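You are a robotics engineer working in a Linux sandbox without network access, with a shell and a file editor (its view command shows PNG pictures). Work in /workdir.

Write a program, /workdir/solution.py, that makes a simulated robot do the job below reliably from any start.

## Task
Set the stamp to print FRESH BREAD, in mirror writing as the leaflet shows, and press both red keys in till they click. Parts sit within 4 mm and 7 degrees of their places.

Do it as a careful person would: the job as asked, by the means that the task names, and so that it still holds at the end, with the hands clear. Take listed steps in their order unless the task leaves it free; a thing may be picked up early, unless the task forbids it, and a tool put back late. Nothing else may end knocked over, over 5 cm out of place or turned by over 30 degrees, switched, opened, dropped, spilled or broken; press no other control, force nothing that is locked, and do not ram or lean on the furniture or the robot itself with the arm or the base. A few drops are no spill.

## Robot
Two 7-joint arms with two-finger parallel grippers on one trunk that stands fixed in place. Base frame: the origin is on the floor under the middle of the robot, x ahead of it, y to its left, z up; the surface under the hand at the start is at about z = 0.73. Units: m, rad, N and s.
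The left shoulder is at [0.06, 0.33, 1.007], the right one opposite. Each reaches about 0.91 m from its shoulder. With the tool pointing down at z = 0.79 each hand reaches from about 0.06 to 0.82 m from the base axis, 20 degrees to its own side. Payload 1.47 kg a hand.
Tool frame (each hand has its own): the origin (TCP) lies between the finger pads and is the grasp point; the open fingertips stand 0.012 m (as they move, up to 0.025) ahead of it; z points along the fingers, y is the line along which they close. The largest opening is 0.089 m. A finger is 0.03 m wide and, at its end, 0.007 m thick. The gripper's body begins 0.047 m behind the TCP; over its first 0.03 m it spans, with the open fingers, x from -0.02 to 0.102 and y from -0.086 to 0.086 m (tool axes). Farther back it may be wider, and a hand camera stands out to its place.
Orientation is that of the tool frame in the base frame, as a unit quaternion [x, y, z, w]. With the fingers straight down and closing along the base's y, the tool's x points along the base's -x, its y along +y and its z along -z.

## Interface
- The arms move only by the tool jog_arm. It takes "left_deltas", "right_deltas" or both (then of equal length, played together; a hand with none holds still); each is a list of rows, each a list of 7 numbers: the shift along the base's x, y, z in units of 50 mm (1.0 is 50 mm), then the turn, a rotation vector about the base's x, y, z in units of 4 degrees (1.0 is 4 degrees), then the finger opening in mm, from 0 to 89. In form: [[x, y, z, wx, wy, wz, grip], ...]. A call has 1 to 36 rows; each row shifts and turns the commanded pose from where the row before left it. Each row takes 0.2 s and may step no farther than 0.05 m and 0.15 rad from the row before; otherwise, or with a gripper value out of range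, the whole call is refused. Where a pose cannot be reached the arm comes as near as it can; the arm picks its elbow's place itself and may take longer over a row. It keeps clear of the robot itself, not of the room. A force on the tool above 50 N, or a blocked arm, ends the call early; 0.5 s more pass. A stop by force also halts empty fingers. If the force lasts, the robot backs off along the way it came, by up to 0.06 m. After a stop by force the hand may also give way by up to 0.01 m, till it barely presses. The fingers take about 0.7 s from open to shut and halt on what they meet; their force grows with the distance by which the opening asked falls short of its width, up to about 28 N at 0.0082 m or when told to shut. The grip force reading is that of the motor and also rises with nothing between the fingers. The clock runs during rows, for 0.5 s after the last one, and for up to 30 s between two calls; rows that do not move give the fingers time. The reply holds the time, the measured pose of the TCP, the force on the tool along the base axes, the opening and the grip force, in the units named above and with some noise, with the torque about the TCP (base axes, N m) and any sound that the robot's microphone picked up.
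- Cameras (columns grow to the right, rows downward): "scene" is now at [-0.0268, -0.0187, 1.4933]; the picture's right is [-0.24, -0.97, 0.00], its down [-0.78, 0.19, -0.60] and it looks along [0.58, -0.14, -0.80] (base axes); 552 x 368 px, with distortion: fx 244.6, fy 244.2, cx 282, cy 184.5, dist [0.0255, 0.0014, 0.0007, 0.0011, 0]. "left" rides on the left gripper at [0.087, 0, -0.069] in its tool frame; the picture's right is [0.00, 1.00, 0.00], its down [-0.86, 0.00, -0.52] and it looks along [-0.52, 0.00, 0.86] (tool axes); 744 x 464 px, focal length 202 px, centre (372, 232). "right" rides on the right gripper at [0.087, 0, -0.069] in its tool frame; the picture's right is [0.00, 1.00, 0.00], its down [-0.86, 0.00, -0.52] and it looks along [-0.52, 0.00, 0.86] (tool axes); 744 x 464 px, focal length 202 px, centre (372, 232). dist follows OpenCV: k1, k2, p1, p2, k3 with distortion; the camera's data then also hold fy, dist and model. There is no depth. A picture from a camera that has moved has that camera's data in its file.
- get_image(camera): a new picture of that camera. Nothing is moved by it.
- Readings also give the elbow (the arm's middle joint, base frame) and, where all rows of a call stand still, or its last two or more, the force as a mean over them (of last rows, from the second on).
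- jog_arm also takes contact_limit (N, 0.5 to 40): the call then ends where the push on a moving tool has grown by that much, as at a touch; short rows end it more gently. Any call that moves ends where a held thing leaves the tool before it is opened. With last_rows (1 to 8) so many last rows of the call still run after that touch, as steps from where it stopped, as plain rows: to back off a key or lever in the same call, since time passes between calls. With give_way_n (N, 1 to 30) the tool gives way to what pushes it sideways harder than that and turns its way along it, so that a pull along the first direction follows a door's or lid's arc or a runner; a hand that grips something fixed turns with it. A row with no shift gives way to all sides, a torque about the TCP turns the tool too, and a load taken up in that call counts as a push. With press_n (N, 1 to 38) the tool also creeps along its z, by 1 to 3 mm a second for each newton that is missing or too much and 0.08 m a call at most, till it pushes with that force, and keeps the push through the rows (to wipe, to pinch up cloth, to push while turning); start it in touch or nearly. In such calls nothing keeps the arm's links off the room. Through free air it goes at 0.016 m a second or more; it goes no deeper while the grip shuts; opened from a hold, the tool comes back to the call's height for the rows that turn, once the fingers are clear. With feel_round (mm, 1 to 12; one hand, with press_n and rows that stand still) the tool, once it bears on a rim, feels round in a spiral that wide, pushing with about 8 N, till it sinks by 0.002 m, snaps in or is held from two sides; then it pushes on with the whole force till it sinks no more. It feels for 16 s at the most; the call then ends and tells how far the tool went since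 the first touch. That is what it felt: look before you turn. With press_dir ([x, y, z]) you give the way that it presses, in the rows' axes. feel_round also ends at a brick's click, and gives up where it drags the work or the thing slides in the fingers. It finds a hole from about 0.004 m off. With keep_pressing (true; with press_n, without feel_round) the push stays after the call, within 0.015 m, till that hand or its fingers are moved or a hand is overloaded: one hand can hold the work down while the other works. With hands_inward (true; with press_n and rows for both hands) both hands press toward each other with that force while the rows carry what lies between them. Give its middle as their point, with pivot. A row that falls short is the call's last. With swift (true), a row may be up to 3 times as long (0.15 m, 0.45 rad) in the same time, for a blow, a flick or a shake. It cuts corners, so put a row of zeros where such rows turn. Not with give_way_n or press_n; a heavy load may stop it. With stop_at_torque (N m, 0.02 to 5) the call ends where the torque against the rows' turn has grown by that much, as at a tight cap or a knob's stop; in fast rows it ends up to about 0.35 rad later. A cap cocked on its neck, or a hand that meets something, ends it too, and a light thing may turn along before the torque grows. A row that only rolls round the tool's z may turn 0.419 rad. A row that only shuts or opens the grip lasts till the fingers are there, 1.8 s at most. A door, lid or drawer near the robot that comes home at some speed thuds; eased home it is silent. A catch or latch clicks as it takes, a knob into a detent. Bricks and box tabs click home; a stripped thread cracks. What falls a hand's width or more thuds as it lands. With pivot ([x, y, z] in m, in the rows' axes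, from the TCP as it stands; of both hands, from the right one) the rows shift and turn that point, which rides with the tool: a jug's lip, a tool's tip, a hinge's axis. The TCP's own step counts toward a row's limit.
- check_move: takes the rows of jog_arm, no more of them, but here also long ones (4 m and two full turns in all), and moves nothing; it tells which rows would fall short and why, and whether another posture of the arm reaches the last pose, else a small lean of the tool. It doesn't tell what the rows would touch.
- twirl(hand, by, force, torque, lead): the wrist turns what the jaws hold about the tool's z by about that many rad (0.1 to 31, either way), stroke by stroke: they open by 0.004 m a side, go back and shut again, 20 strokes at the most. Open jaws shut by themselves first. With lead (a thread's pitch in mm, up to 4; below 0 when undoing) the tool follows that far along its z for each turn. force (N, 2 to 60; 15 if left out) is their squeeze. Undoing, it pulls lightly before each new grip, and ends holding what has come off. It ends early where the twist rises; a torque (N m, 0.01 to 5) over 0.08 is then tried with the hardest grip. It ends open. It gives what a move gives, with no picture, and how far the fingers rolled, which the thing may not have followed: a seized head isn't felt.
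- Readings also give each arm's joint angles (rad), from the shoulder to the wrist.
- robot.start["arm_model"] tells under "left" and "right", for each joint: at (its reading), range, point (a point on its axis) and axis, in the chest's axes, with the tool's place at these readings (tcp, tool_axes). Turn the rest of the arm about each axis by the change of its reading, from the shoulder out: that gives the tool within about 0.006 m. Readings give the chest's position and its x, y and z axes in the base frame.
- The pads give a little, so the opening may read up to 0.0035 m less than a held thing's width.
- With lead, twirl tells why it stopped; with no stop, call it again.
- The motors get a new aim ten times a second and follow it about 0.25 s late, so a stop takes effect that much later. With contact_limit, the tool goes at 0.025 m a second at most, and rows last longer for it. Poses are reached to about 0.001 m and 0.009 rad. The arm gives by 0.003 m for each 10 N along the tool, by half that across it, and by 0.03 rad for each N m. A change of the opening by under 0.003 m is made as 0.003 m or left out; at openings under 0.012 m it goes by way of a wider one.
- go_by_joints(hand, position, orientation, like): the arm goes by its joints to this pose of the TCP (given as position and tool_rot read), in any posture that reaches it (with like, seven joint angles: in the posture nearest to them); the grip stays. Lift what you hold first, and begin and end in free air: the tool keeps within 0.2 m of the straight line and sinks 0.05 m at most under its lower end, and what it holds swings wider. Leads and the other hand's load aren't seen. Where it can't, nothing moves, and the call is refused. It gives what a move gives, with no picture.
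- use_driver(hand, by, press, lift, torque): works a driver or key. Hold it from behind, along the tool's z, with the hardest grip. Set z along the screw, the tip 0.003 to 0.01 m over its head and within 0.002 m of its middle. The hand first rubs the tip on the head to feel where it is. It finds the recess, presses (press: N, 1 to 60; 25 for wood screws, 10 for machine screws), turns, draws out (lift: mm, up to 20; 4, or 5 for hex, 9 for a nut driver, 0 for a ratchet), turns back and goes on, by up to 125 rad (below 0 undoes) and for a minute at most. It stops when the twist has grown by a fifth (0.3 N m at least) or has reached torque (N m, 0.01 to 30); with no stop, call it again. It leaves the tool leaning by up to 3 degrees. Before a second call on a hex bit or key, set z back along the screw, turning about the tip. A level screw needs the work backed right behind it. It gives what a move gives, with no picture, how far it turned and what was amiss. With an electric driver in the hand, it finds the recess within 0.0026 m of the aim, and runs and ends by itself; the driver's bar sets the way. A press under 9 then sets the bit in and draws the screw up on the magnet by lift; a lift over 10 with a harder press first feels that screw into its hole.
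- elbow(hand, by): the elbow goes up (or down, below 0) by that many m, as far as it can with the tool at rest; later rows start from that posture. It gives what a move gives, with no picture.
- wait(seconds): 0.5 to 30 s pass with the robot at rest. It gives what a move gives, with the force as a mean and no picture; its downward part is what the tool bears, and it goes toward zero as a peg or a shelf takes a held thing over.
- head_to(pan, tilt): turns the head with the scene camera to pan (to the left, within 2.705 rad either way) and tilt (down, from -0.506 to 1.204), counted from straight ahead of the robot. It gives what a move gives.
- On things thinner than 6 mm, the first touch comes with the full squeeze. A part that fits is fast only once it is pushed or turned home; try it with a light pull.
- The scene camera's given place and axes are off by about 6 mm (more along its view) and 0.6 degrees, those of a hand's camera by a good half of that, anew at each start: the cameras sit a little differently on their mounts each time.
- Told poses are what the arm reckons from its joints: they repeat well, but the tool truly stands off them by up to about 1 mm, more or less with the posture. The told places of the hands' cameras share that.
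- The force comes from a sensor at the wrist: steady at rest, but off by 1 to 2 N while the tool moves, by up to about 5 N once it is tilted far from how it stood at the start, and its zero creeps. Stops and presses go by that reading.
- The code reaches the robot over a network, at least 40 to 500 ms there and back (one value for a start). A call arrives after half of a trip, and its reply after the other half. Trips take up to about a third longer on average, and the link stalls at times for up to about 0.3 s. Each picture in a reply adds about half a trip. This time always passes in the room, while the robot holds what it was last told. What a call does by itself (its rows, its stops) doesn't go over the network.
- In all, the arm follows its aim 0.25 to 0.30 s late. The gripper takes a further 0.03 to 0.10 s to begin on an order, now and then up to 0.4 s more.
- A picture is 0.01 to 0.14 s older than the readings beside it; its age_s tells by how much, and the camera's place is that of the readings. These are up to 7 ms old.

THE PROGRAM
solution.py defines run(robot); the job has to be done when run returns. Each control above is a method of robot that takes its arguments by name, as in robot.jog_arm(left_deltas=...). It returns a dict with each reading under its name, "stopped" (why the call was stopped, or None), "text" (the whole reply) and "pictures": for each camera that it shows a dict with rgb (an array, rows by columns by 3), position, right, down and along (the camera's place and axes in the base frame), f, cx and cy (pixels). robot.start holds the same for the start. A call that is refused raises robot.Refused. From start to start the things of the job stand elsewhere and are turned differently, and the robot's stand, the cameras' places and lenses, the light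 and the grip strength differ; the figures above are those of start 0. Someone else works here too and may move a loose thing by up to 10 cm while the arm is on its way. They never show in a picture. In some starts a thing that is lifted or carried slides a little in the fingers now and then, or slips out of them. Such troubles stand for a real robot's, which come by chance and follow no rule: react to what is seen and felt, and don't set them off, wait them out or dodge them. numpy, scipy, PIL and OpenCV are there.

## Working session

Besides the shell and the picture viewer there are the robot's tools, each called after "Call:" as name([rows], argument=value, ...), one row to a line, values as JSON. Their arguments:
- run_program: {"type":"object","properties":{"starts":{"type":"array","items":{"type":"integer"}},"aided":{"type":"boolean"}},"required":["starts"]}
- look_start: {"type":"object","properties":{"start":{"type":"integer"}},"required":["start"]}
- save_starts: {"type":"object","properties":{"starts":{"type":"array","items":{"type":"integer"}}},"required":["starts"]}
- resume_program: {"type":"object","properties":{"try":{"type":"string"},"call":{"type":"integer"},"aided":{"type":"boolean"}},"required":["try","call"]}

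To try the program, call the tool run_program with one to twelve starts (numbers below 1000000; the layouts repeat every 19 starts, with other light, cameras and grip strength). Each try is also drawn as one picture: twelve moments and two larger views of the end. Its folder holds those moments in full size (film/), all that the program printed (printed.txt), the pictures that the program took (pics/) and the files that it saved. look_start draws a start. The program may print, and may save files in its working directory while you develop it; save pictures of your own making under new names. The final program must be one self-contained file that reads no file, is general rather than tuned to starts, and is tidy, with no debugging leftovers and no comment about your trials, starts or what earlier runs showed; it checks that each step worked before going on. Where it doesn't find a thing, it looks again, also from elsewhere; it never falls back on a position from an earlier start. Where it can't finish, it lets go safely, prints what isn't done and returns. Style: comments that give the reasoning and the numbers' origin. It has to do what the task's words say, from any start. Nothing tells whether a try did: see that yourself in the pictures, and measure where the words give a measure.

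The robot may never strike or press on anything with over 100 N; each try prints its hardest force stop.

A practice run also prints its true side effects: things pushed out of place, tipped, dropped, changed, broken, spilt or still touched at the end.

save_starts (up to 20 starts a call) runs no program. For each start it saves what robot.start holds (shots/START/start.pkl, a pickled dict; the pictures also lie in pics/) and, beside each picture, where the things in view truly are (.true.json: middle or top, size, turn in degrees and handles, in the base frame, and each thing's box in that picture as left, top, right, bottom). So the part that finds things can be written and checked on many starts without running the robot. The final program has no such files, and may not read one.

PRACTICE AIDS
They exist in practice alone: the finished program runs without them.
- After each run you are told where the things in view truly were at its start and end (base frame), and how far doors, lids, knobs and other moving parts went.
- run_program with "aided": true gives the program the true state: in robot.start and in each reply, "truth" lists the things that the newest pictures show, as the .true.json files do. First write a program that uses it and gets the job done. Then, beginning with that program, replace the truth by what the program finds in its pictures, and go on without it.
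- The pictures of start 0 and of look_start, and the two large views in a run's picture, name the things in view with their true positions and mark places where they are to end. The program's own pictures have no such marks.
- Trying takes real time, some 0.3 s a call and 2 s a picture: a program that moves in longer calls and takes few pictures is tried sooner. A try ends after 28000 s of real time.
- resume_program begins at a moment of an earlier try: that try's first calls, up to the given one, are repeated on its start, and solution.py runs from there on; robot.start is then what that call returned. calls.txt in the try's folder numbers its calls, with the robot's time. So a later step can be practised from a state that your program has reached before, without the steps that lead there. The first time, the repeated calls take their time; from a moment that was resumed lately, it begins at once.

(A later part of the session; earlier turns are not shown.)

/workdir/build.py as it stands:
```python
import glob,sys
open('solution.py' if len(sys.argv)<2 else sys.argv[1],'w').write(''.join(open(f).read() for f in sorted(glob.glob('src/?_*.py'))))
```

```bash
cd /workdir; ls runs | tail -20; wc -l src/*.py; cat ev.sh; cat mk.sh; cat induce.py; cat debug_tail.py
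```

```text
014_start8
014_start9
015_start7
016_start10
016_start11
016_start12
016_start13
016_start14
016_start15
016_start16
016_start17
016_start18
017_start10
017_start13
017_start14
017_start15
018_start20
018_start22
018_start24
018_start37
  210 src/a_base.py
  482 src/b_vision.py
  118 src/c_arm.py
  204 src/d_room.py
  236 src/e_plan.py
  354 src/f_job.py
 1604 total
#!/bin/bash
# unusual events of the given runs
for d in "$@"; do echo "== $d $(tail -1 $d/log.txt)"; grep -h "lower [0-9][0-9]\|lower [4-9]\|NOT\|STOCK\|DROP\|STRAY\|INDUCED\|LANDED\|REFUS\|SWING\|doubt\|survey\|stamp False\|Error\|stopped" $d/log.txt | cut -c1-${W:-170}; done
#!/bin/bash
cd /workdir && python3 build.py && cat debug_tail.py >> solution.py && python3 -c "import ast;ast.parse(open('solution.py').read())"

# ======== induced drops (development only) ========
_rng = np.random.default_rng(int(abs(hash(str(time.time()))) % 100000))
_ins = Job.insert
_done = set()
def _insert(job, arm, slot):
    if id(slot) in _done: return _ins(job, arm, slot)
    _done.add(id(slot))
    mode = _rng.integers(4)
    off = np.zeros(3) if mode == 0 else np.r_[_rng.normal(0, 0.008, 2), 0] if mode == 1 else np.r_[_rng.normal(0, 0.025, 2), 0]
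    turn = np.r_[0, 0, 0] if mode == 0 else np.r_[_rng.normal(0, 4, 2), _rng.normal(0, 6 if mode == 1 else 20)]
    target = nudged(arm.pose, np.r_[off * 1e3, turn])
    if mode == 0: target = raised(target, -_rng.uniform(0, 0.035))
    arm.jog(target)
    _log('INDUCED mode', mode, off * 1e3, turn)
    arm.set_grip(arm.hold + OPEN_BY)
    raise Dropped
Job.insert = _insert


# ======== development only ========
import pickle, time, traceback
_LOG = open('log.txt', 'w'); _SHOTS = []; _STATE = {'truth': None, 'n': 0, 't': 0}
np.set_printoptions(precision=1, suppress=True, linewidth=200)
def _log(*a): print('[%d %.0f]' % (_STATE['n'], _STATE['t']), *a, file=_LOG, flush=True)
def _yaw(p): return np.degrees(np.arctan2(p[1, 0], p[0, 0]))
def _p(p): return '(%.0f %.0f %.0f|%.0f l%.0f)' % (*p[:3, 3] * 1e3, _yaw(p), -np.degrees(np.arcsin(np.clip(p[2, 0], -1, 1))))
def _rel(a, b):
    d = inverse(a) @ b
    return np.r_[d[:3, 3] * 1e3, Rotation.from_matrix(d[:3, :3]).as_rotvec(degrees=True)]
class _Robot:
    def __init__(s, r): s.r = r; s.start = r.start; s.Refused = r.Refused
    def __getattr__(s, name):
        def call(**k):
            try: r = getattr(s.r, name)(**k)
            except s.r.Refused as e:
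                _log('REFUSED', name, str(e)[:150]); raise
            _STATE['n'] += 1; _STATE['t'] = r.get('time', _STATE['t'])
            if r.get('truth'): _STATE['truth'] = r['truth']
            extra = [l for l in r['text'].split('\n') if l and not l.startswith(('left', 'right', 'chest', 'head', 'time'))]
            if name != 'get_image' and (r['stopped'] or extra): _log('  ', name, 'touch' if 'as much as was asked' in str(r['stopped']) else r['stopped'], [e[:140] for e in extra if e != r['stopped']][:3] if not r['stopped'] else [e for e in extra if 'heard' in e])
            return r
        return call
def _wrap(cls, name, before=None, after=None):
    raw = cls.__dict__[name]; static = isinstance(raw, staticmethod); f = raw.__func__ if static else raw
    def g(*a, **k):
        c = before(*a, **k) if before else None
        r = f(*a, **k)
        if after: after(c, r, *a, **k)
        return r
    setattr(cls, name, staticmethod(g) if static else g)
def _inv(room): return ''.join(sorted(p.kind[0] + '?' * int(p.doubtful) for p in room.loose()))
def _err(part):
    if not _STATE['truth']: return ''
    T = [t for t in _STATE['truth'] if ('key' if part.kind == 'key' else 'letter %s ' % part.kind.lower()) in t['name']]
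    if not T: return 'notruth'
    t = min(T, key=lambda t: np.linalg.norm(np.array(t['centre']) - part.pose[:3, 3]))
    return 'true-est %s yaw %.0f tilt %s' % (-(part.pose[:3, 3] - t['centre']) @ part.pose[:3, :3] * 1e3, (_yaw(part.pose) - t['yaw'] + 180) % 360 - 180, t.get('tilt'))
def _shot(c, r, arm):
    _SHOTS.append(dict(n=_STATE['n'], hand=arm.hand, pose=arm.pose, opening=arm.opening, truth=_STATE['truth'], held=arm.held and (arm.held.kind, arm.grasp),
                       pic={k: v for k, v in r[0].items() if k != 'rgb'}, png=cv2.imencode('.png', r[0]['rgb'])[1]))
_wrap(Arm, 'snapshot', after=_shot)
_wrap(Job, 'survey', after=lambda c, r, j, *a: _log('survey', _inv(j.room), j.room.stamp is not None and _p(j.room.stamp), [a.camera.trusted for a in j.arms]))
_wrap(Room, 'take_stock', before=lambda room, *a: list(room.parts), after=lambda c, r, room, *a: c and c != room.parts and _log('  STOCK gone', [p.kind + _p(p.pose) for p in c if p not in room.parts], 'new', [p.kind + _p(p.pose) for p in room.parts if p not in c]))
_wrap(Room, 'locate_stamp', before=lambda room, v: room.stamp, after=lambda c, r, room, v: c is not None and _log('  stamp', r, _rel(c, room.stamp)[[0, 1, 5]]))
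_wrap(Job, 'pick_up', before=lambda j, part, arm, grasp: _log('pick', part.kind, arm.hand, _p(part.pose), _p(part.pose @ grasp)), after=lambda c, r, j, part, arm, *a: _log('  picked' if r else '  NOT PICKED', '%.1f' % (arm.opening * 1e3)))
_wrap(Job, 'look', after=lambda c, r, arm: arm.held and _log('  grasp UNSEEN', _err(arm.held), _p(arm.pose)))
_wrap(Room, 'sits', after=lambda c, r, room, kind, slot, v, off, *a: (not r or off < .003) and _log('  sits' if r else '  NOT SITTING', kind, off, _err(Part(kind, room.stamp @ slot))))
_wrap(Room, 'add_stray', before=lambda room, *a: list(room.parts), after=lambda c, r, room, v, kind, pt: _log('  STRAY', len(v), _STATE.get('score'), [(p.kind, _p(p.pose), 'up', p.pose[2, :3].round(), 'slot' * (p.slot is not None), apply(inverse(room.stamp), p.pose[:3, 3]) * 1e3, _err(p)) for p in room.parts if p not in c] or _near(Part(kind, make_pose(pt)))))
_rs = read_stray
def read_stray(*a):
    r = _rs(*a); _STATE['score'] = round(r[0]); return r
_wrap(Job, 'lower', after=lambda c, r, arm, pose, *a, **k: _log('  lower %.1f' % (r * 1e3), (arm.pose[:2, 3] - pose[:2, 3]) * 1e3, 'F', arm.force))
_wrap(Job, 'insert', after=lambda c, r, *a: _log('  inserted' if r else '  NOT INSERTED'))
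_wrap(Job, 'press', after=lambda c, r, j, k: _log('pressed' if k.locked else 'NOT CLICKED'))
_wrap(Job, 'settle_doubt', before=lambda j, k: k.pose, after=lambda c, r, j, k: _log('doubt', k.doubtful, '%.0f' % angle_between(c, k.pose)))
_rd = Arm.read
def _read(arm, reply):
    try: _rd(arm, reply)
    except Dropped:
        _log('  DROPPED', arm.held.kind, _p(arm.held.pose), 'in stamp frame', apply(inverse(_STATE['job'].room.stamp), arm.held.pose[:3, 3]) * 1e3); raise
Arm.read = _read
_wrap(Arm, 'set_grip', after=lambda c, r, arm, g, **k: k and _log('  closed %.1f' % (arm.opening * 1e3), arm.force, _p(arm.pose)))
_wrap(Job, 'run', before=lambda j: _STATE.update(job=j))
def _near(part):
    T = [t for t in _STATE['truth'] or [] if ('key' if part.kind == 'key' else 'letter %s ' % part.kind.lower()) in t['name']]
    return T and {k: v for k, v in min(T, key=lambda t: np.linalg.norm(np.array(t['centre'])[:2] - part.pose[:2, 3])).items() if k in ('centre', 'yaw', 'tilt', 'foot_top_z')}
_wrap(Arm, 'swing_to', after=lambda c, r, arm, q: r or _log('  SWING FAILED', q, arm.joints))
_run = run
def run(robot):
    t0 = time.time()
    try: _run(_Robot(robot))
    except Exception: _log(traceback.format_exc()); print('CRASH', traceback.format_exc()[-400:])
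    finally:
        _log('end cpu %.0f real %.0f' % (time.process_time(), time.time() - t0)); pickle.dump(_SHOTS, open('shots.pkl', 'wb'))
        j = _STATE['job']; pickle.dump(dict(room={k: v for k, v in vars(j.room).items() if k not in ('parts', 'skins')}, parts=[vars(p) for p in j.room.parts], steps=len(j.open_steps())), open('state.pkl', 'wb'))
```

```bash
cd /workdir; cat src/a_base.py src/c_arm.py
```

```text
"""Set the word stamp to print FRESH BREAD and lock both rows with the red keys.

The hand cameras find the stamp, the letter blocks and the keys.  Each part is then carried to its
slot in the leaflet's order.  A part that no hand can take straight to its slot (too far, boxed in,
or lying on its side like the keys) is first set down, or stood up, on a free spot of the table.

Lengths are in metres, angles in degrees (joint angles in radians); a pose is a 4 x 4 matrix.
"""
import collections
import contextlib
import itertools

import cv2
import numpy as np
from scipy import ndimage, optimize
from scipy.spatial.transform import Rotation

MM = 1e-3
HANDS = ('left', 'right')
TABLE = 0.730                   # height of the table top, as the task gives it

# ---------------------------------------------------------------------------------------------
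# The kit, measured in close pictures
# ---------------------------------------------------------------------------------------------
# The stamp's frame lies on the table under its middle, with x toward the red wall.
STAMP_HALF = np.array([83, 56, 19]) * MM
FLOOR, RAIL = 26 * MM, 38 * MM  # heights of the channels' floor and of the rails and walls
ROW_END = 68.9 * MM             # the channels run from -ROW_END to the red wall at +ROW_END
ROW_HALF_WIDTH = 15.5 * MM
RED_WALL_BACK = 78.7 * MM
FRAME_HALF_WIDTH = 52 * MM
# The leaflet's view from above has the red wall on the right and FRESH in the upper row.  Each
# word starts at the key and runs leftward, and the letters stand upright toward +y.
ROWS = (('FRESH', 26 * MM), ('BREAD', -26 * MM))
SPARE_LETTERS = 'NP'

# A part's frame lies in its middle, with the axes that it has once it sits in the stamp.
BLOCK_HALF = np.array([12, 15, 13.5]) * MM
KEY_HALF = np.array([8, 14.5, 12]) * MM
KEY_PROFILE = ((8, 12), (8, -4), (3.5, -12))        # half thickness and height, mm: a tapered nose
RELIEF = 1.5 * MM                                   # the letters stand this far out of the block
# Outlines of the mirrored letters from above, as x,y in tenths of a millimetre; holes follow '/'.
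LETTERS = {
    'A': '-27,110 27,110 87,-110 40,-110 28,-80 -28,-80 -40,-110 -87,-110 / 0,33 16,-32 -16,-32',
    'B': '90,110 -45,110 -70,101 -83,82 -85,52 -76,25 -58,6 -82,-14 -90,-50 -85,-84 -68,-103 '
         '-44,-110 90,-110 / 28,67 -16,67 -26,46 -16,23 28,23 / '
         '28,-21 -18,-21 -29,-43 -18,-64 28,-64',
    'D': '92,110 0,110 -40,104 -70,83 -88,45 -92,0 -88,-45 -70,-83 -40,-104 0,-110 92,-110 / '
         '26,62 0,62 -20,48 -27,0 -20,-48 0,-62 26,-62',
    'E': '90,110 -88,110 -88,64 20,64 20,24 -73,24 -73,-21 20,-21 20,-64 -90,-64 -90,-110 90,-110',
    'F': '91,110 -91,110 -91,63 18,63 18,16 -75,16 -75,-29 20,-29 20,-110 91,-110',
    'H': '92,110 35,110 35,29 -35,29 -35,110 -92,110 -92,-110 -35,-110 -35,-25 35,-25 35,-110 '
         '92,-110',
    'N': '92,110 40,110 -40,15 -40,110 -92,110 -92,-110 -40,-110 40,-15 40,-110 92,-110',
    'P': '94,110 -35,110 -66,100 -86,76 -94,40 -86,0 -68,-26 -42,-37 26,-38 26,-110 94,-110 / '
         '21,60 -3,60 -19,36 -3,10 21,10',
    'R': '88,110 -35,110 -65,101 -82,80 -87,45 -78,6 -55,-22 -88,-110 -30,-110 8,-35 30,-35 '
         '30,-110 88,-110 / 26,62 -10,62 -24,41 -10,19 26,19',
    'S': '0,112 -45,104 -72,85 -84,48 -36,43 -20,62 5,65 20,54 12,40 -55,18 -82,-10 -90,-45 '
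         '-78,-84 -50,-105 0,-112 50,-104 78,-82 91,-40 38,-36 18,-61 -12,-63 -26,-50 -14,-33 '
         '50,-14 78,10 88,52 78,84 50,104',
}


# ---------------------------------------------------------------------------------------------
# Geometry
# ---------------------------------------------------------------------------------------------
def rot(axis, angle):
    """Rotation matrices about 'x', 'y' or 'z' for angles in radians."""
    angle = np.asarray(angle, float)
    i, j = {'x': (1, 2), 'y': (2, 0), 'z': (0, 1)}[axis]
    matrix = np.zeros(angle.shape + (3, 3))
    matrix[..., 3 - i - j, 3 - i - j] = 1
    matrix[..., i, i] = matrix[..., j, j] = np.cos(angle)
    matrix[..., j, i] = np.sin(angle)
    matrix[..., i, j] = -np.sin(angle)
    return matrix


def make_pose(position=(0, 0, 0), axes=np.eye(3)):
    pose = np.eye(4)
    pose[:3, :3], pose[:3, 3] = axes, position
    return pose


def turned(axis, degrees):
    return make_pose(axes=rot(axis, np.radians(degrees)))


def raised(pose, height):
    return make_pose((0, 0, height)) @ pose


def inverse(pose):
    return make_pose(-pose[:3, 3] @ pose[:3, :3], pose[:3, :3].T)


def apply(pose, points):
    return np.asarray(points) @ pose[:3, :3].T + pose[:3, 3]


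def nudged(pose, step, axes=np.eye(3)):
    """The pose shifted by step[:3] mm along the axes and turned in place by step[3:6] degrees."""
    turn = cv2.Rodrigues(axes @ np.radians(step[3:6]))[0]
    return make_pose(pose[:3, 3] + axes @ step[:3] * MM, turn @ pose[:3, :3])


def distance(a, b):
    return np.linalg.norm(a[:3, 3] - b[:3, 3])


def angle_between(a, b):
    return np.degrees(np.arccos(np.clip((np.sum(a[:3, :3] * b[:3, :3]) - 1) / 2, -1, 1)))


def corners(low, high):
    return np.array(list(itertools.product(*zip(low, high))))


def skin(low, high, spacing):
    """Points all over the surface of a box."""
    ticks = [np.linspace(a, b, int(np.ceil((b - a) / spacing)) + 1) for a, b in zip(low, high)]
    points = np.array(list(itertools.product(*ticks)))
    return points[(np.isclose(points, low) | np.isclose(points, high)).any(1)]


def box_distance(points, pose, half):
    """How far points are outside a box; zero inside."""
    outside = np.maximum(np.abs((points - pose[:3, 3]) @ pose[:3, :3]) - half, 0)
    return np.linalg.norm(outside, axis=-1)


def best_step(misfit, spread, rounds=6):
    """The step with the least misfit(step), by Gauss-Newton with little weight on outliers.

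    The misfits come in units of their noise; spread is the likely size of each number of the
    step, and 0 holds that number still.
    """
    spread = np.asarray(spread, float)
    free, step = np.flatnonzero(spread), np.zeros(len(spread))
    prior = spread[free] ** -2
    for _ in range(rounds):
        miss = misfit(step)
        slope = np.stack([(misfit(step + 0.1 * unit) - miss) / 0.1
                          for unit in np.eye(len(step))[free]])
        weighted = slope / np.sqrt(1 + miss ** 2)
        step[free] -= np.linalg.solve(weighted @ slope.T + np.diag(prior),
                                      weighted @ miss + prior * step[free])
    return step


# The 24 ways to relabel the axes of a box.
BOX_TURNS = [make_pose(axes=np.round(axes)) for axes in Rotation.create_group('O').as_matrix()]
# One of them for each face that can be up.
UPS = list({tuple(turn[:3, 2]): turn for turn in BOX_TURNS}.values())


class Part:
    """A letter block (kind is its letter) or a key (kind is 'key')."""

    def __init__(self, kind, pose=None):
        self.kind, self.pose = kind, pose
        self.slot = None                # its pose in the stamp's frame, once it sits there
        self.locked = False             # a key that has clicked
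        self.doubtful = False           # the pictures so far leave open which way it lies
        self.rough = False              # it has tumbled, and only its silhouette has been fitted
        if kind == 'key':
            self.half = KEY_HALF
            self.corners = np.array([(sx * x * MM, sy * KEY_HALF[1], z * MM) for x, z in KEY_PROFILE
                                     for sx in (1, -1) for sy in (1, -1)])
        else:
            self.half = BLOCK_HALF
            self.corners = corners(-self.half, self.half)

    def resting(self, spot, turn, yaw):
        """Its pose on the table at that spot, with the z of a BOX_TURNS frame up."""
        height = np.abs(turn[:3, 2]) @ self.half
        return make_pose((*spot[:2], TABLE + height)) @ turned('z', yaw) @ turn.T

    def width(self, grasp):
        """Its width between the fingers for that pose of the tool in its frame."""
        return 2 * self.half[np.abs(grasp[:3, 1]).argmax()]


# ---------------------------------------------------------------------------------------------
# The hand's shape
# ---------------------------------------------------------------------------------------------
FINGER_HALF_WIDTH = 15 * MM


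def fingertip(opening):
    """How far the fingertips stand ahead of the TCP; found by touching the table."""
    return np.interp(opening / MM, (0, 24, 30, 36, 45, 60, 89),
                     (25.1, 25.5, 25.5, 24.8, 24.0, 21.5, 12.6)) * MM


def finger_boxes(opening):
    """Pads, shanks, knuckles and linkage as boxes (low, high) in the tool frame."""
    gap, tip = opening / 2 / MM, fingertip(opening) / MM
    boxes = [((-25, -55 - 0.7 * gap, -77), (25, 55 + 0.7 * gap, -47))]
    for inner, outer, back, front in ((gap, gap + 7, tip - 18, tip),
                                      (gap, gap + 13, tip - 42, tip - 18),
                                      (gap - 8, gap + 33, -47, tip - 38)):
        boxes += [((-15, inner, back), (15, outer, front)),
                  ((-15, -outer, back), (15, -inner, front))]
    return np.array(boxes) * MM


# The gripper's housing with the wrist, and the camera on its bracket; a little oversize.
BODY_BOXES = np.array([((-42, -58, -260), (42, 58, -65)), ((25, -45, -125), (105, 45, -55))]) * MM


# ---------------------------------------------------------------------------------------------
# The arms
# ---------------------------------------------------------------------------------------------
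# From robot.start['arm_model']: the joints turn about z, y, z, y, z, y, z in turn, and these
# links lead from the shoulder to the elbow, on to the wrist and on to the TCP.
UPPER_ARM, FOREARM, HAND_LINK = np.array([(52.5, 0, 293), (-77.5, 0, 342.5), (-76, 0, 246.8)]) * MM
# The joints' ranges less 0.12 rad, so that small corrections stay possible; the elbow is also
# kept bent, because a stretched arm can't follow straight lines.
JOINT_LOW = np.array([-2.93, -1.90, -2.93, 0.62, -2.93, -1.53, -2.93])
JOINT_HIGH = np.array([2.93, 1.93, 2.93, 3.03, 2.93, 2.98, 2.93])
WIDE = 89 * MM


class Dropped(Exception):
    """The held part has left the fingers."""


class Arm:
    """One arm: its kinematics, its newest readings and its basic moves."""

    def __init__(self, robot, hand):
        self.robot, self.hand = robot, hand
        self.side = 1 if hand == 'left' else -1
        self.shoulder = np.array([0.06, 0.33 * self.side, 1.007])
        self.signs = np.array([-self.side, 1] * 3 + [-self.side])
        self.camera = None
        self.grip = WIDE                # the opening asked for
        self.held = None                # the Part in the fingers
        self.grasp = None               # the tool's pose in the held part's frame
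        self.hold = 0                   # the opening when they took it
        self.clicks = 0                 # how many were heard during this arm's calls
        self.read(robot.start)

    def read(self, reply):
        axes = Rotation.from_quat(reply[self.hand + '_tool_rot']).as_matrix()
        self.pose = make_pose(reply[self.hand + '_position'], axes)
        self.joints = np.array(reply[self.hand + '_joint angles'])
        self.opening = reply[self.hand + '_opening']
        self.force = np.array(reply[self.hand + '_force'])
        self.clicks += 'snap' in reply['text']
        if self.held:
            self.held.pose = self.pose @ inverse(self.grasp)
            if 'left the tool' in reply['text'] or self.opening < self.hold - 8 * MM:
                raise Dropped

    def shape(self, joints):
        """The tool's poses, the elbow's places and the wrist's places for rows of joint angles."""
        angles = (joints * self.signs).T
        upper = rot('z', angles[0]) @ rot('y', angles[1]) @ rot('z', angles[2])
        fore = upper @ rot('y', angles[3])
        hand = fore @ rot('z', angles[4]) @ rot('y', angles[5])
        elbow = self.shoulder + upper @ UPPER_ARM
        wrist = elbow + fore @ FOREARM
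        tool = np.tile(np.eye(4), (len(joints), 1, 1))
        tool[:, :3, :3], tool[:, :3, 3] = hand @ rot('z', angles[6] + np.pi), wrist + hand @ HAND_LINK
        return tool, elbow, wrist

    def postures(self, pose):
        """Rows of joint angles that reach a pose, one for each of many rolls of the forearm."""
        roll = np.radians(np.arange(-120, 121, 6.0))
        span = (pose[:3, 3] - self.shoulder) @ pose[:3, :3]
        across = np.hypot(span[0], span[1]) + 1e-9
        upper, fore = np.linalg.norm(UPPER_ARM), np.linalg.norm(FOREARM)
        straight = np.arctan2(UPPER_ARM[0], UPPER_ARM[2]) - np.arctan2(FOREARM[0], FOREARM[2])
        # The wrist lies off the tool's axis, so its place and the last joint depend on each other.
        swing = np.zeros_like(roll)
        for _ in range(8):
            wrist = np.stack([-across * np.cos(swing), across * np.sin(swing), span[2] + 0 * swing], 1)
            wrist -= HAND_LINK
            cosine = (np.sum(wrist ** 2, 1) - upper ** 2 - fore ** 2) / (2 * upper * fore)
            bend = straight + np.arccos(cosine.clip(-1, 1))
            chord = UPPER_ARM @ rot('y', bend) + FOREARM
            swing = np.arcsin((-chord[:, 0] * np.sin(roll) / across).clip(-1, 1))
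        spin = -swing - np.arctan2(span[1], span[0])
        pitch = np.arctan2(chord[:, 0] * np.cos(roll), chord[:, 2]) - np.arctan2(wrist[:, 0], wrist[:, 2])
        root = (pose[:3, :3] @ rot('z', -spin - np.pi) @ rot('y', -pitch) @ rot('z', -roll)
                @ rot('y', -bend))
        joints = np.concatenate([np.stack([
            np.arctan2(sign * root[:, 1, 2], sign * root[:, 0, 2]),
            sign * np.arccos(root[:, 2, 2].clip(-1, 1)),
            np.arctan2(sign * root[:, 2, 1], -sign * root[:, 2, 0]), bend, roll, pitch, spin], 1)
            for sign in (1, -1)])
        joints = ((joints + np.pi) % (2 * np.pi) - np.pi) * self.signs
        joints = joints[((joints > JOINT_LOW) & (joints < JOINT_HIGH)).all(1)]
        return joints[np.abs(self.shape(joints)[0] - pose).max((1, 2)) < 2 * MM]

    def jog(self, target, grip=None, **options):
        """Move the tool in a straight line, by at most 25 mm and 6 degrees a row."""
        self.grip = self.grip if grip is None else grip
        shift = target[:3, 3] - self.pose[:3, 3]
        turn = Rotation.from_matrix(target[:3, :3] @ self.pose[:3, :3].T).as_rotvec(degrees=True)
        count = 1 + int(max(np.linalg.norm(shift) / 0.025, np.linalg.norm(turn) / 6))
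        self.play([[*shift / 0.05 / count, *turn / 4 / count, self.grip / MM]] * count, **options)

    def set_grip(self, grip, **options):
        self.grip = grip
        self.play([[0] * 6 + [grip / MM]] * 2, **options)

    def play(self, rows, **options):
        rows = np.array(rows, float).tolist()
        self.read(self.robot.jog_arm(**{self.hand + '_deltas': rows}, **options))

    def swing_to(self, joints):
        """Go to a posture by the joints.  Returns whether the arm got there."""
        pose = self.shape(joints[None])[0][0]
        try:
            self.read(self.robot.go_by_joints(
                hand=self.hand, position=pose[:3, 3].tolist(), like=joints.tolist(),
                orientation=Rotation.from_matrix(pose[:3, :3]).as_quat().tolist()))
        except self.robot.Refused:
            return False
        return distance(self.pose, pose) < 5 * MM and angle_between(self.pose, pose) < 3

    def snapshot(self):
        """A picture with the readings that belong to it."""
        return self.robot.get_image(camera=self.hand)['pictures'][self.hand], self.pose, self.opening
```

```bash
cd /workdir; cat src/f_job.py
```

```text
# ---------------------------------------------------------------------------------------------
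# The job
# ---------------------------------------------------------------------------------------------
TOUCH = 4                       # N: twice the wrist sensor's error in motion
NUDGE = 10                      # N: enough to make a part slide down a rail's chamfer
GIVE = 0.6 * MM                 # how far the hand gives for each newton when it presses down
SLIDE = 11 * MM                 # a part that has slid down the pads touches up to this much early
HARDEST_PRESS = 35              # N: push fits take up to 30 N
# Where each camera looks straight down from (x, y to its own side), and the tool's yaw there.
# The fingers hide a part of each picture, so the nearest one is taken the other way round.
SURVEY = ((0.72, 0.22, 180), (0.52, 0.16, 180), (0.44, 0.30, 0))
SURVEY_HEIGHT = TABLE + 0.25


class Stuck(Exception):
    """The job can't go on."""


def sight_lines(bearings, tilt):
    """Directions toward a camera that is tilted away from straight above to these bearings."""
    return [(turned('z', bearing) @ turned('y', tilt))[:3, 2] for bearing in bearings]


# From straight above if possible, else from the robot's side.
FROM_ABOVE = sight_lines([0], 0) + sight_lines([180], 20) + sight_lines([180, 135, 225], 35)


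class Job:
    def __init__(self, robot):
        self.arms = [Arm(robot, hand) for hand in HANDS]
        self.room = Room()
        self.planner = Planner(self.room, self.arms)
        # Each row is filled from its closed end and then locked, as on the leaflet.
        self.steps = [(word, kind, slot_pose(y, index)) for word, y in ROWS
                      for index, kind in enumerate([*reversed(word), 'key'])]
        self.jostled = False            # something has happened at the stamp that needs a check

    def open_steps(self):
        return [(word, kind, slot) for word, kind, slot in self.steps
                if not (part := self.room.in_slot(slot)) or (kind == 'key' and not part.locked)]

    def run(self):
        self.survey()
        tries = collections.Counter()
        while steps := self.open_steps():
            word, kind, slot = steps[0]
            tries[word, kind] += 1
            if tries[word, kind] > 25:
                raise Stuck(f'the {kind} could not be brought home')
            if self.room.stamp_lost or not (self.room.in_slot(slot) or self.room.loose(kind)):
                self.find(kind)
            elif self.jostled and not any(part.rough for part in self.room.parts):
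                self.review()
            elif key := self.room.in_slot(slot):
                self.press(key)
            else:
                self.move(kind, slot)
        for part in self.inspect():
            print(f'The {part.kind} does not seem to sit right.')

    # -- moving --------------------------------------------------------------------------------
    def travel(self, arm, goal):
        """Go to a posture through free air, with the other arm out of the way."""
        if goal is not PARK:
            self.travel(self.planner.other(arm), PARK)
        for attempt in range(12):
            if np.abs(arm.joints - goal).max() < 0.05:
                return
            route = self.planner.route(arm, goal, first_try=2 * attempt)
            if route and all(arm.swing_to(joints) for joints in route):
                return
        raise Stuck(f'the {arm.hand} arm found no way')

    @staticmethod
    def rise(arm):
        """Go straight up to the hover height; a press leaves the arm's aim low, hence twice."""
        for _ in range(2):
            if arm.pose[2, 3] < HOVER - 3 * MM:
                arm.jog(hover(arm.pose))

    @staticmethod
    def lower(arm, pose, grip=None, limit=TOUCH):
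        """Line up above a pose and feel down to it.  Returns how far above it the tool stopped."""
        arm.jog(raised(pose, arm.pose[2, 3] - pose[2, 3]), grip)
        arm.jog(pose, contact_limit=limit)
        return arm.pose[2, 3] - pose[2, 3]

    def let_go(self, arm):
        if arm.held:
            arm.held = None
            arm.set_grip(arm.hold + OPEN_BY)
        self.rise(arm)

    # -- looking -------------------------------------------------------------------------------
    @staticmethod
    def look(arm):
        if not arm.held and arm.grip != WIDE:
            arm.set_grip(WIDE)
        return View(arm.camera, *arm.snapshot())

    def look_at(self, point, directions=FROM_ABOVE):
        """A list with one view of a point, or an empty one if no camera gets there."""
        if not (choice := self.planner.lookout(point, directions)):
            return []
        self.travel(*choice)
        return [self.look(choice[0])]

    def survey(self, shift=(0, 0)):
        """Look all over the table, calibrate the cameras if need be, and take stock."""
        views = []
        for arm in sorted(self.arms, key=lambda arm: -arm.side * arm.pose[1, 3]):
            self.travel(arm, PARK)
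            arm.set_grip(WIDE)
        for arm in self.arms:
            shots = []
            for x, y, yaw in SURVEY:
                eye = make_pose((x + shift[0], (y + shift[1]) * arm.side, SURVEY_HEIGHT))
                pose = eye @ turned('z', yaw + 90) @ turned('x', 180) @ inverse(NOMINAL_MOUNT)
                if len(joints := self.planner.free_postures(arm, pose)):
                    self.travel(arm, joints[0])
                    shots.append(arm.snapshot())
            if shots and not (arm.camera and arm.camera.trusted):
                arm.camera = Camera([picture for picture, _, _ in shots])
            views += [View(arm.camera, *shot) for shot in shots]
        for view in views:
            self.room.bare |= bare_table(view)
        self.room.locate_stamp(views)
        self.room.take_stock(views)
        return views

    def find(self, kind):
        """Look all over the table for the stamp and a part of that kind, from changing places."""
        for shift in ((-0.03, 0.09), (-0.02, -0.08), (0, 0)):
            views = self.survey(shift)
            if not self.room.stamp_lost and not self.room.loose(kind):
                self.search(kind, self.room.likeliest_point(views, kind))
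            if not self.room.stamp_lost and self.room.loose(kind):
                return
        raise Stuck('the stamp was not found' if self.room.stamp_lost else f'no {kind} was found')

    def search(self, kind, point):
        """Look at a point from all round for a part that may lie any way up, even on the stamp."""
        point = np.array([*point[:2], TABLE + 0.03])
        views = self.look_at(point)
        for bearing in (0, 90, 180, 270):
            views += self.look_at(point, sight_lines(bearing + np.array([0, 30, -30]), 40))
        if len(views) > 1:
            self.room.locate_stamp(views)
            self.room.take_stock(views)
            self.room.add_stray(views, kind, point)

    def settle_doubt(self, key):
        """Look along a key from both ends, or as near to that as the arms get, and read it anew."""
        middle, views = key.pose[:3, 3], []
        length = np.degrees(np.arctan2(key.pose[1, 1], key.pose[0, 1]))
        for end in (length, length + 180):
            views += self.look_at(middle, sight_lines(end + np.array([0, 25, -25, 50, -50]), 40))
        misfit, seen = read_key(views, middle)
        if misfit < 1.2:
            key.pose, key.doubtful = seen.pose, False
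        else:
            self.room.parts.remove(key)
        self.room.map_obstacles()

    def inspect(self):
        """Read the stamp from a little aside.  Returns the blocks that don't sit right."""
        views = self.look_at(apply(self.room.stamp, (0, 0, RAIL)),
                             sight_lines([180, 135, 225], 20) + FROM_ABOVE)
        self.room.locate_stamp(views)
        return [part for part in self.room.seated()
                if part.kind != 'key' and not self.room.sits(part.kind, part.slot, views, 4 * MM, 7)]

    def review(self):
        """A tumbling part may have unseated the last block set; if so, that is set again."""
        self.jostled = False
        for part in self.inspect():
            if part is self.room.seated()[-1]:
                self.room.parts.remove(part)
                self.search(part.kind, part.pose[:3, 3])

    # -- handling ------------------------------------------------------------------------------
    def move(self, kind, slot):
        """Take a part of that kind one move nearer to its slot, and see where it has ended up."""
        # One that has tumbled may be in the way, so it goes first.
        parts = [part for part in self.room.loose(kind) if part.rough] or self.room.loose(kind)
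        if doubtful := [part for part in parts if part.doubtful]:
            return self.settle_doubt(doubtful[0])
        part, arm, grasp, joints = self.choose(parts, slot)
        self.travel(arm, joints)
        if not self.check_pick(part, arm, grasp):
            return
        clicks, count = arm.clicks, len(self.room.loose(kind))
        try:
            if self.pick_up(part, arm, grasp):
                self.deliver(arm, slot)
            lost = part.rough
        except Dropped:
            lost = True
        self.let_go(arm)
        view = self.look(arm)
        if part.slot is not None or (lost and self.room.near_stamp(part.pose)):
            self.room.locate_stamp([view])
            # A key's test is its click, which may already have come.
            part.locked = kind == 'key' and arm.clicks > clicks
            if part.locked or not lost if kind == 'key' else self.room.sits(kind, slot, [view], 2.5 * MM, 5):
                return self.room.seat(part, slot)
            lost = self.jostled = True
        if lost:
            self.room.parts.remove(part)
        self.room.take_stock([view])
        if len(self.room.loose(kind)) < count:
            self.search(kind, part.pose[:3, 3])

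    def choose(self, parts, slot):
        """The part that takes the fewest stops, and how to pick it up."""
        parts = sorted(parts, key=lambda part: distance(part.pose, self.room.stamp))
        for most, part in itertools.product((0, 1, MOST_STOPS), parts):
            if choice := self.planner.pick(part, slot, most):
                return (part, *choice)
        raise Stuck(f'no hand can get at the {parts[0].kind}')

    def check_pick(self, part, arm, grasp):
        """From above a part: whether it is still there, as it was thought to be, and in the clear."""
        view = self.look(arm)
        self.room.take_stock([view])
        if part not in self.room.parts:
            return False
        if part.kind != 'key' and not part.rough:
            # This is the closest look so far, so it has the last word on the letter.
            _, seen = read_letter([view], view, apply(part.pose, ink_middle(part.kind)))
            if seen.kind and (seen.kind != part.kind or angle_between(seen.pose, part.pose) > 20 and seen.kind != 'H'):
                part.kind, part.pose = seen.kind, seen.pose
                return False
        return self.room.hand_fits(part.pose @ grasp, pick_opening(part, grasp), part, 1 * MM)

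    def pick_up(self, part, arm, grasp):
        """Returns whether the part is in the hand."""
        pose, opening = part.pose @ grasp, pick_opening(part, grasp)
        early = self.lower(arm, pose, opening)
        # A tumbled part may lie aslant: the hand then feels its way, and takes what width it gets.
        if early < (6 if part.rough else 2.5) * MM:
            arm.set_grip(0, **{'give_way_n': NUDGE} if part.rough else {})
            # The pads give, so the opening may read up to 3.5 mm less than the part's width.
            if abs(arm.opening + 1 * MM - part.width(grasp)) < (13 if part.rough else 3) * MM:
                arm.held, arm.grasp = part, inverse(part.pose) @ raised(pose, early)
                arm.hold = min(arm.opening, part.width(grasp))
                self.rise(arm)
                return True
            arm.set_grip(opening)
        self.planner.failed.append((arm, pose))
        return False

    def deliver(self, arm, slot):
        """Lower the held part into its slot, or else onto the table."""
        part, misses = arm.held, 0
        for _ in range(8):
            to_table = part.rough or misses > 1 or self.room.stamp_lost
            if not (choice := self.planner.place(arm, slot, fewest=int(to_table))):
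                break
            rest, joints, is_slot = choice
            self.travel(arm, joints)
            view = self.look(arm)
            if is_slot and not self.room.locate_stamp([view]):
                continue
            self.room.take_stock([view], part)
            pose = (self.room.stamp @ slot if is_slot else rest) @ arm.grasp
            if (distance(hover(pose), arm.pose) > 0.02
                    or not self.room.hand_fits(pose, arm.hold + OPEN_BY, part, 0.2 * MM)):
                continue
            if is_slot:
                if self.insert(arm, slot):
                    return
                misses += 1
            elif self.lower(arm, raised(pose, -0.5 * MM)) < SLIDE:
                part.pose = rest
                return
            else:
                self.planner.failed.append((arm, pose))
            self.rise(arm)
        raise Stuck(f'the {part.kind} could not be put down')

    def insert(self, arm, slot):
        """Lower the held part into its channel.  Returns whether it went in."""
        part, seat = arm.held, self.room.stamp @ slot
        # A block goes down short of its neighbour and then slides up to it.  The chamfers catch
        # it about 1.5 mm either way; if it misses them, it stops on a rail, 12 mm early.
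        for short, aside in np.array([(5, 0), (10, 1.5), (14, -1.5)]) * MM:
            short *= part.kind != 'key'
            pose = seat @ make_pose((short, aside, 0)) @ arm.grasp
            if self.lower(arm, pose, limit=NUDGE) < SLIDE:
                if short:
                    # It has to be off the floor for that, or it would drag the stamp along.
                    arm.jog(raised(arm.pose, 1.5 * MM + arm.force[2].clip(0) * GIVE))
                    arm.jog(make_pose(-(short + 0.3 * MM) * seat[:3, 0]) @ arm.pose)
                part.slot = slot
                return True
            arm.jog(raised(arm.pose, 8 * MM))
        return False

    def press(self, key):
        """Press a key with the shut fingertips, harder and harder till it clicks."""
        if not (choice := self.planner.press(key)):
            raise Stuck('no hand can press the key')
        arm, touch, joints = choice
        self.travel(arm, joints)
        seen = self.room.locate_stamp([self.look(arm)])
        pose = key.pose @ touch
        if not seen or distance(hover(pose), arm.pose) > 0.02:
            return
        arm.set_grip(0)
        idle, clicks = arm.force[2], arm.clicks
        if self.lower(arm, pose) < SLIDE:
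            # Each of these steps adds some 3 N.
            for _ in range(20):
                if arm.clicks > clicks or arm.force[2] - idle > HARDEST_PRESS:
                    break
                arm.play([[0, 0, -2 * MM / 0.05, 0, 0, 0, 0]] + [[0] * 7] * 2)
        is_down = abs(arm.pose[2, 3] - pose[2, 3]) < 2.5 * MM
        self.rise(arm)
        key.locked = arm.clicks > clicks
        if key.locked:
            return
        self.planner.failed.append((arm, pose))
        if is_down:
            # It may be locked all the same, so it must not be pulled at.
            print('A key is all the way down, but no click was heard.')
            key.locked = True
        else:
            self.room.parts.remove(key)
            self.search('key', key.pose[:3, 3])

    def withdraw(self):
        """Set down whatever is still in a hand, right where it is, and draw the arms back."""
        for arm in self.arms:
            with contextlib.suppress(Dropped):
                if arm.held:
                    lowest = apply(arm.held.pose, arm.held.corners)[:, 2].min()
                    self.lower(arm, raised(arm.pose, TABLE - lowest))
            self.let_go(arm)
        for arm in self.arms:
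            with contextlib.suppress(Stuck):
                self.travel(arm, PARK)


def run(robot):
    job = Job(robot)
    try:
        job.run()
    except (Stuck, robot.Refused) as reason:
        left = ', '.join(f'the {kind} of {word}' for word, kind, _ in job.open_steps())
        print(f'Stopped: {reason}.  Not done: {left or "the last check"}.')
    job.withdraw()
```

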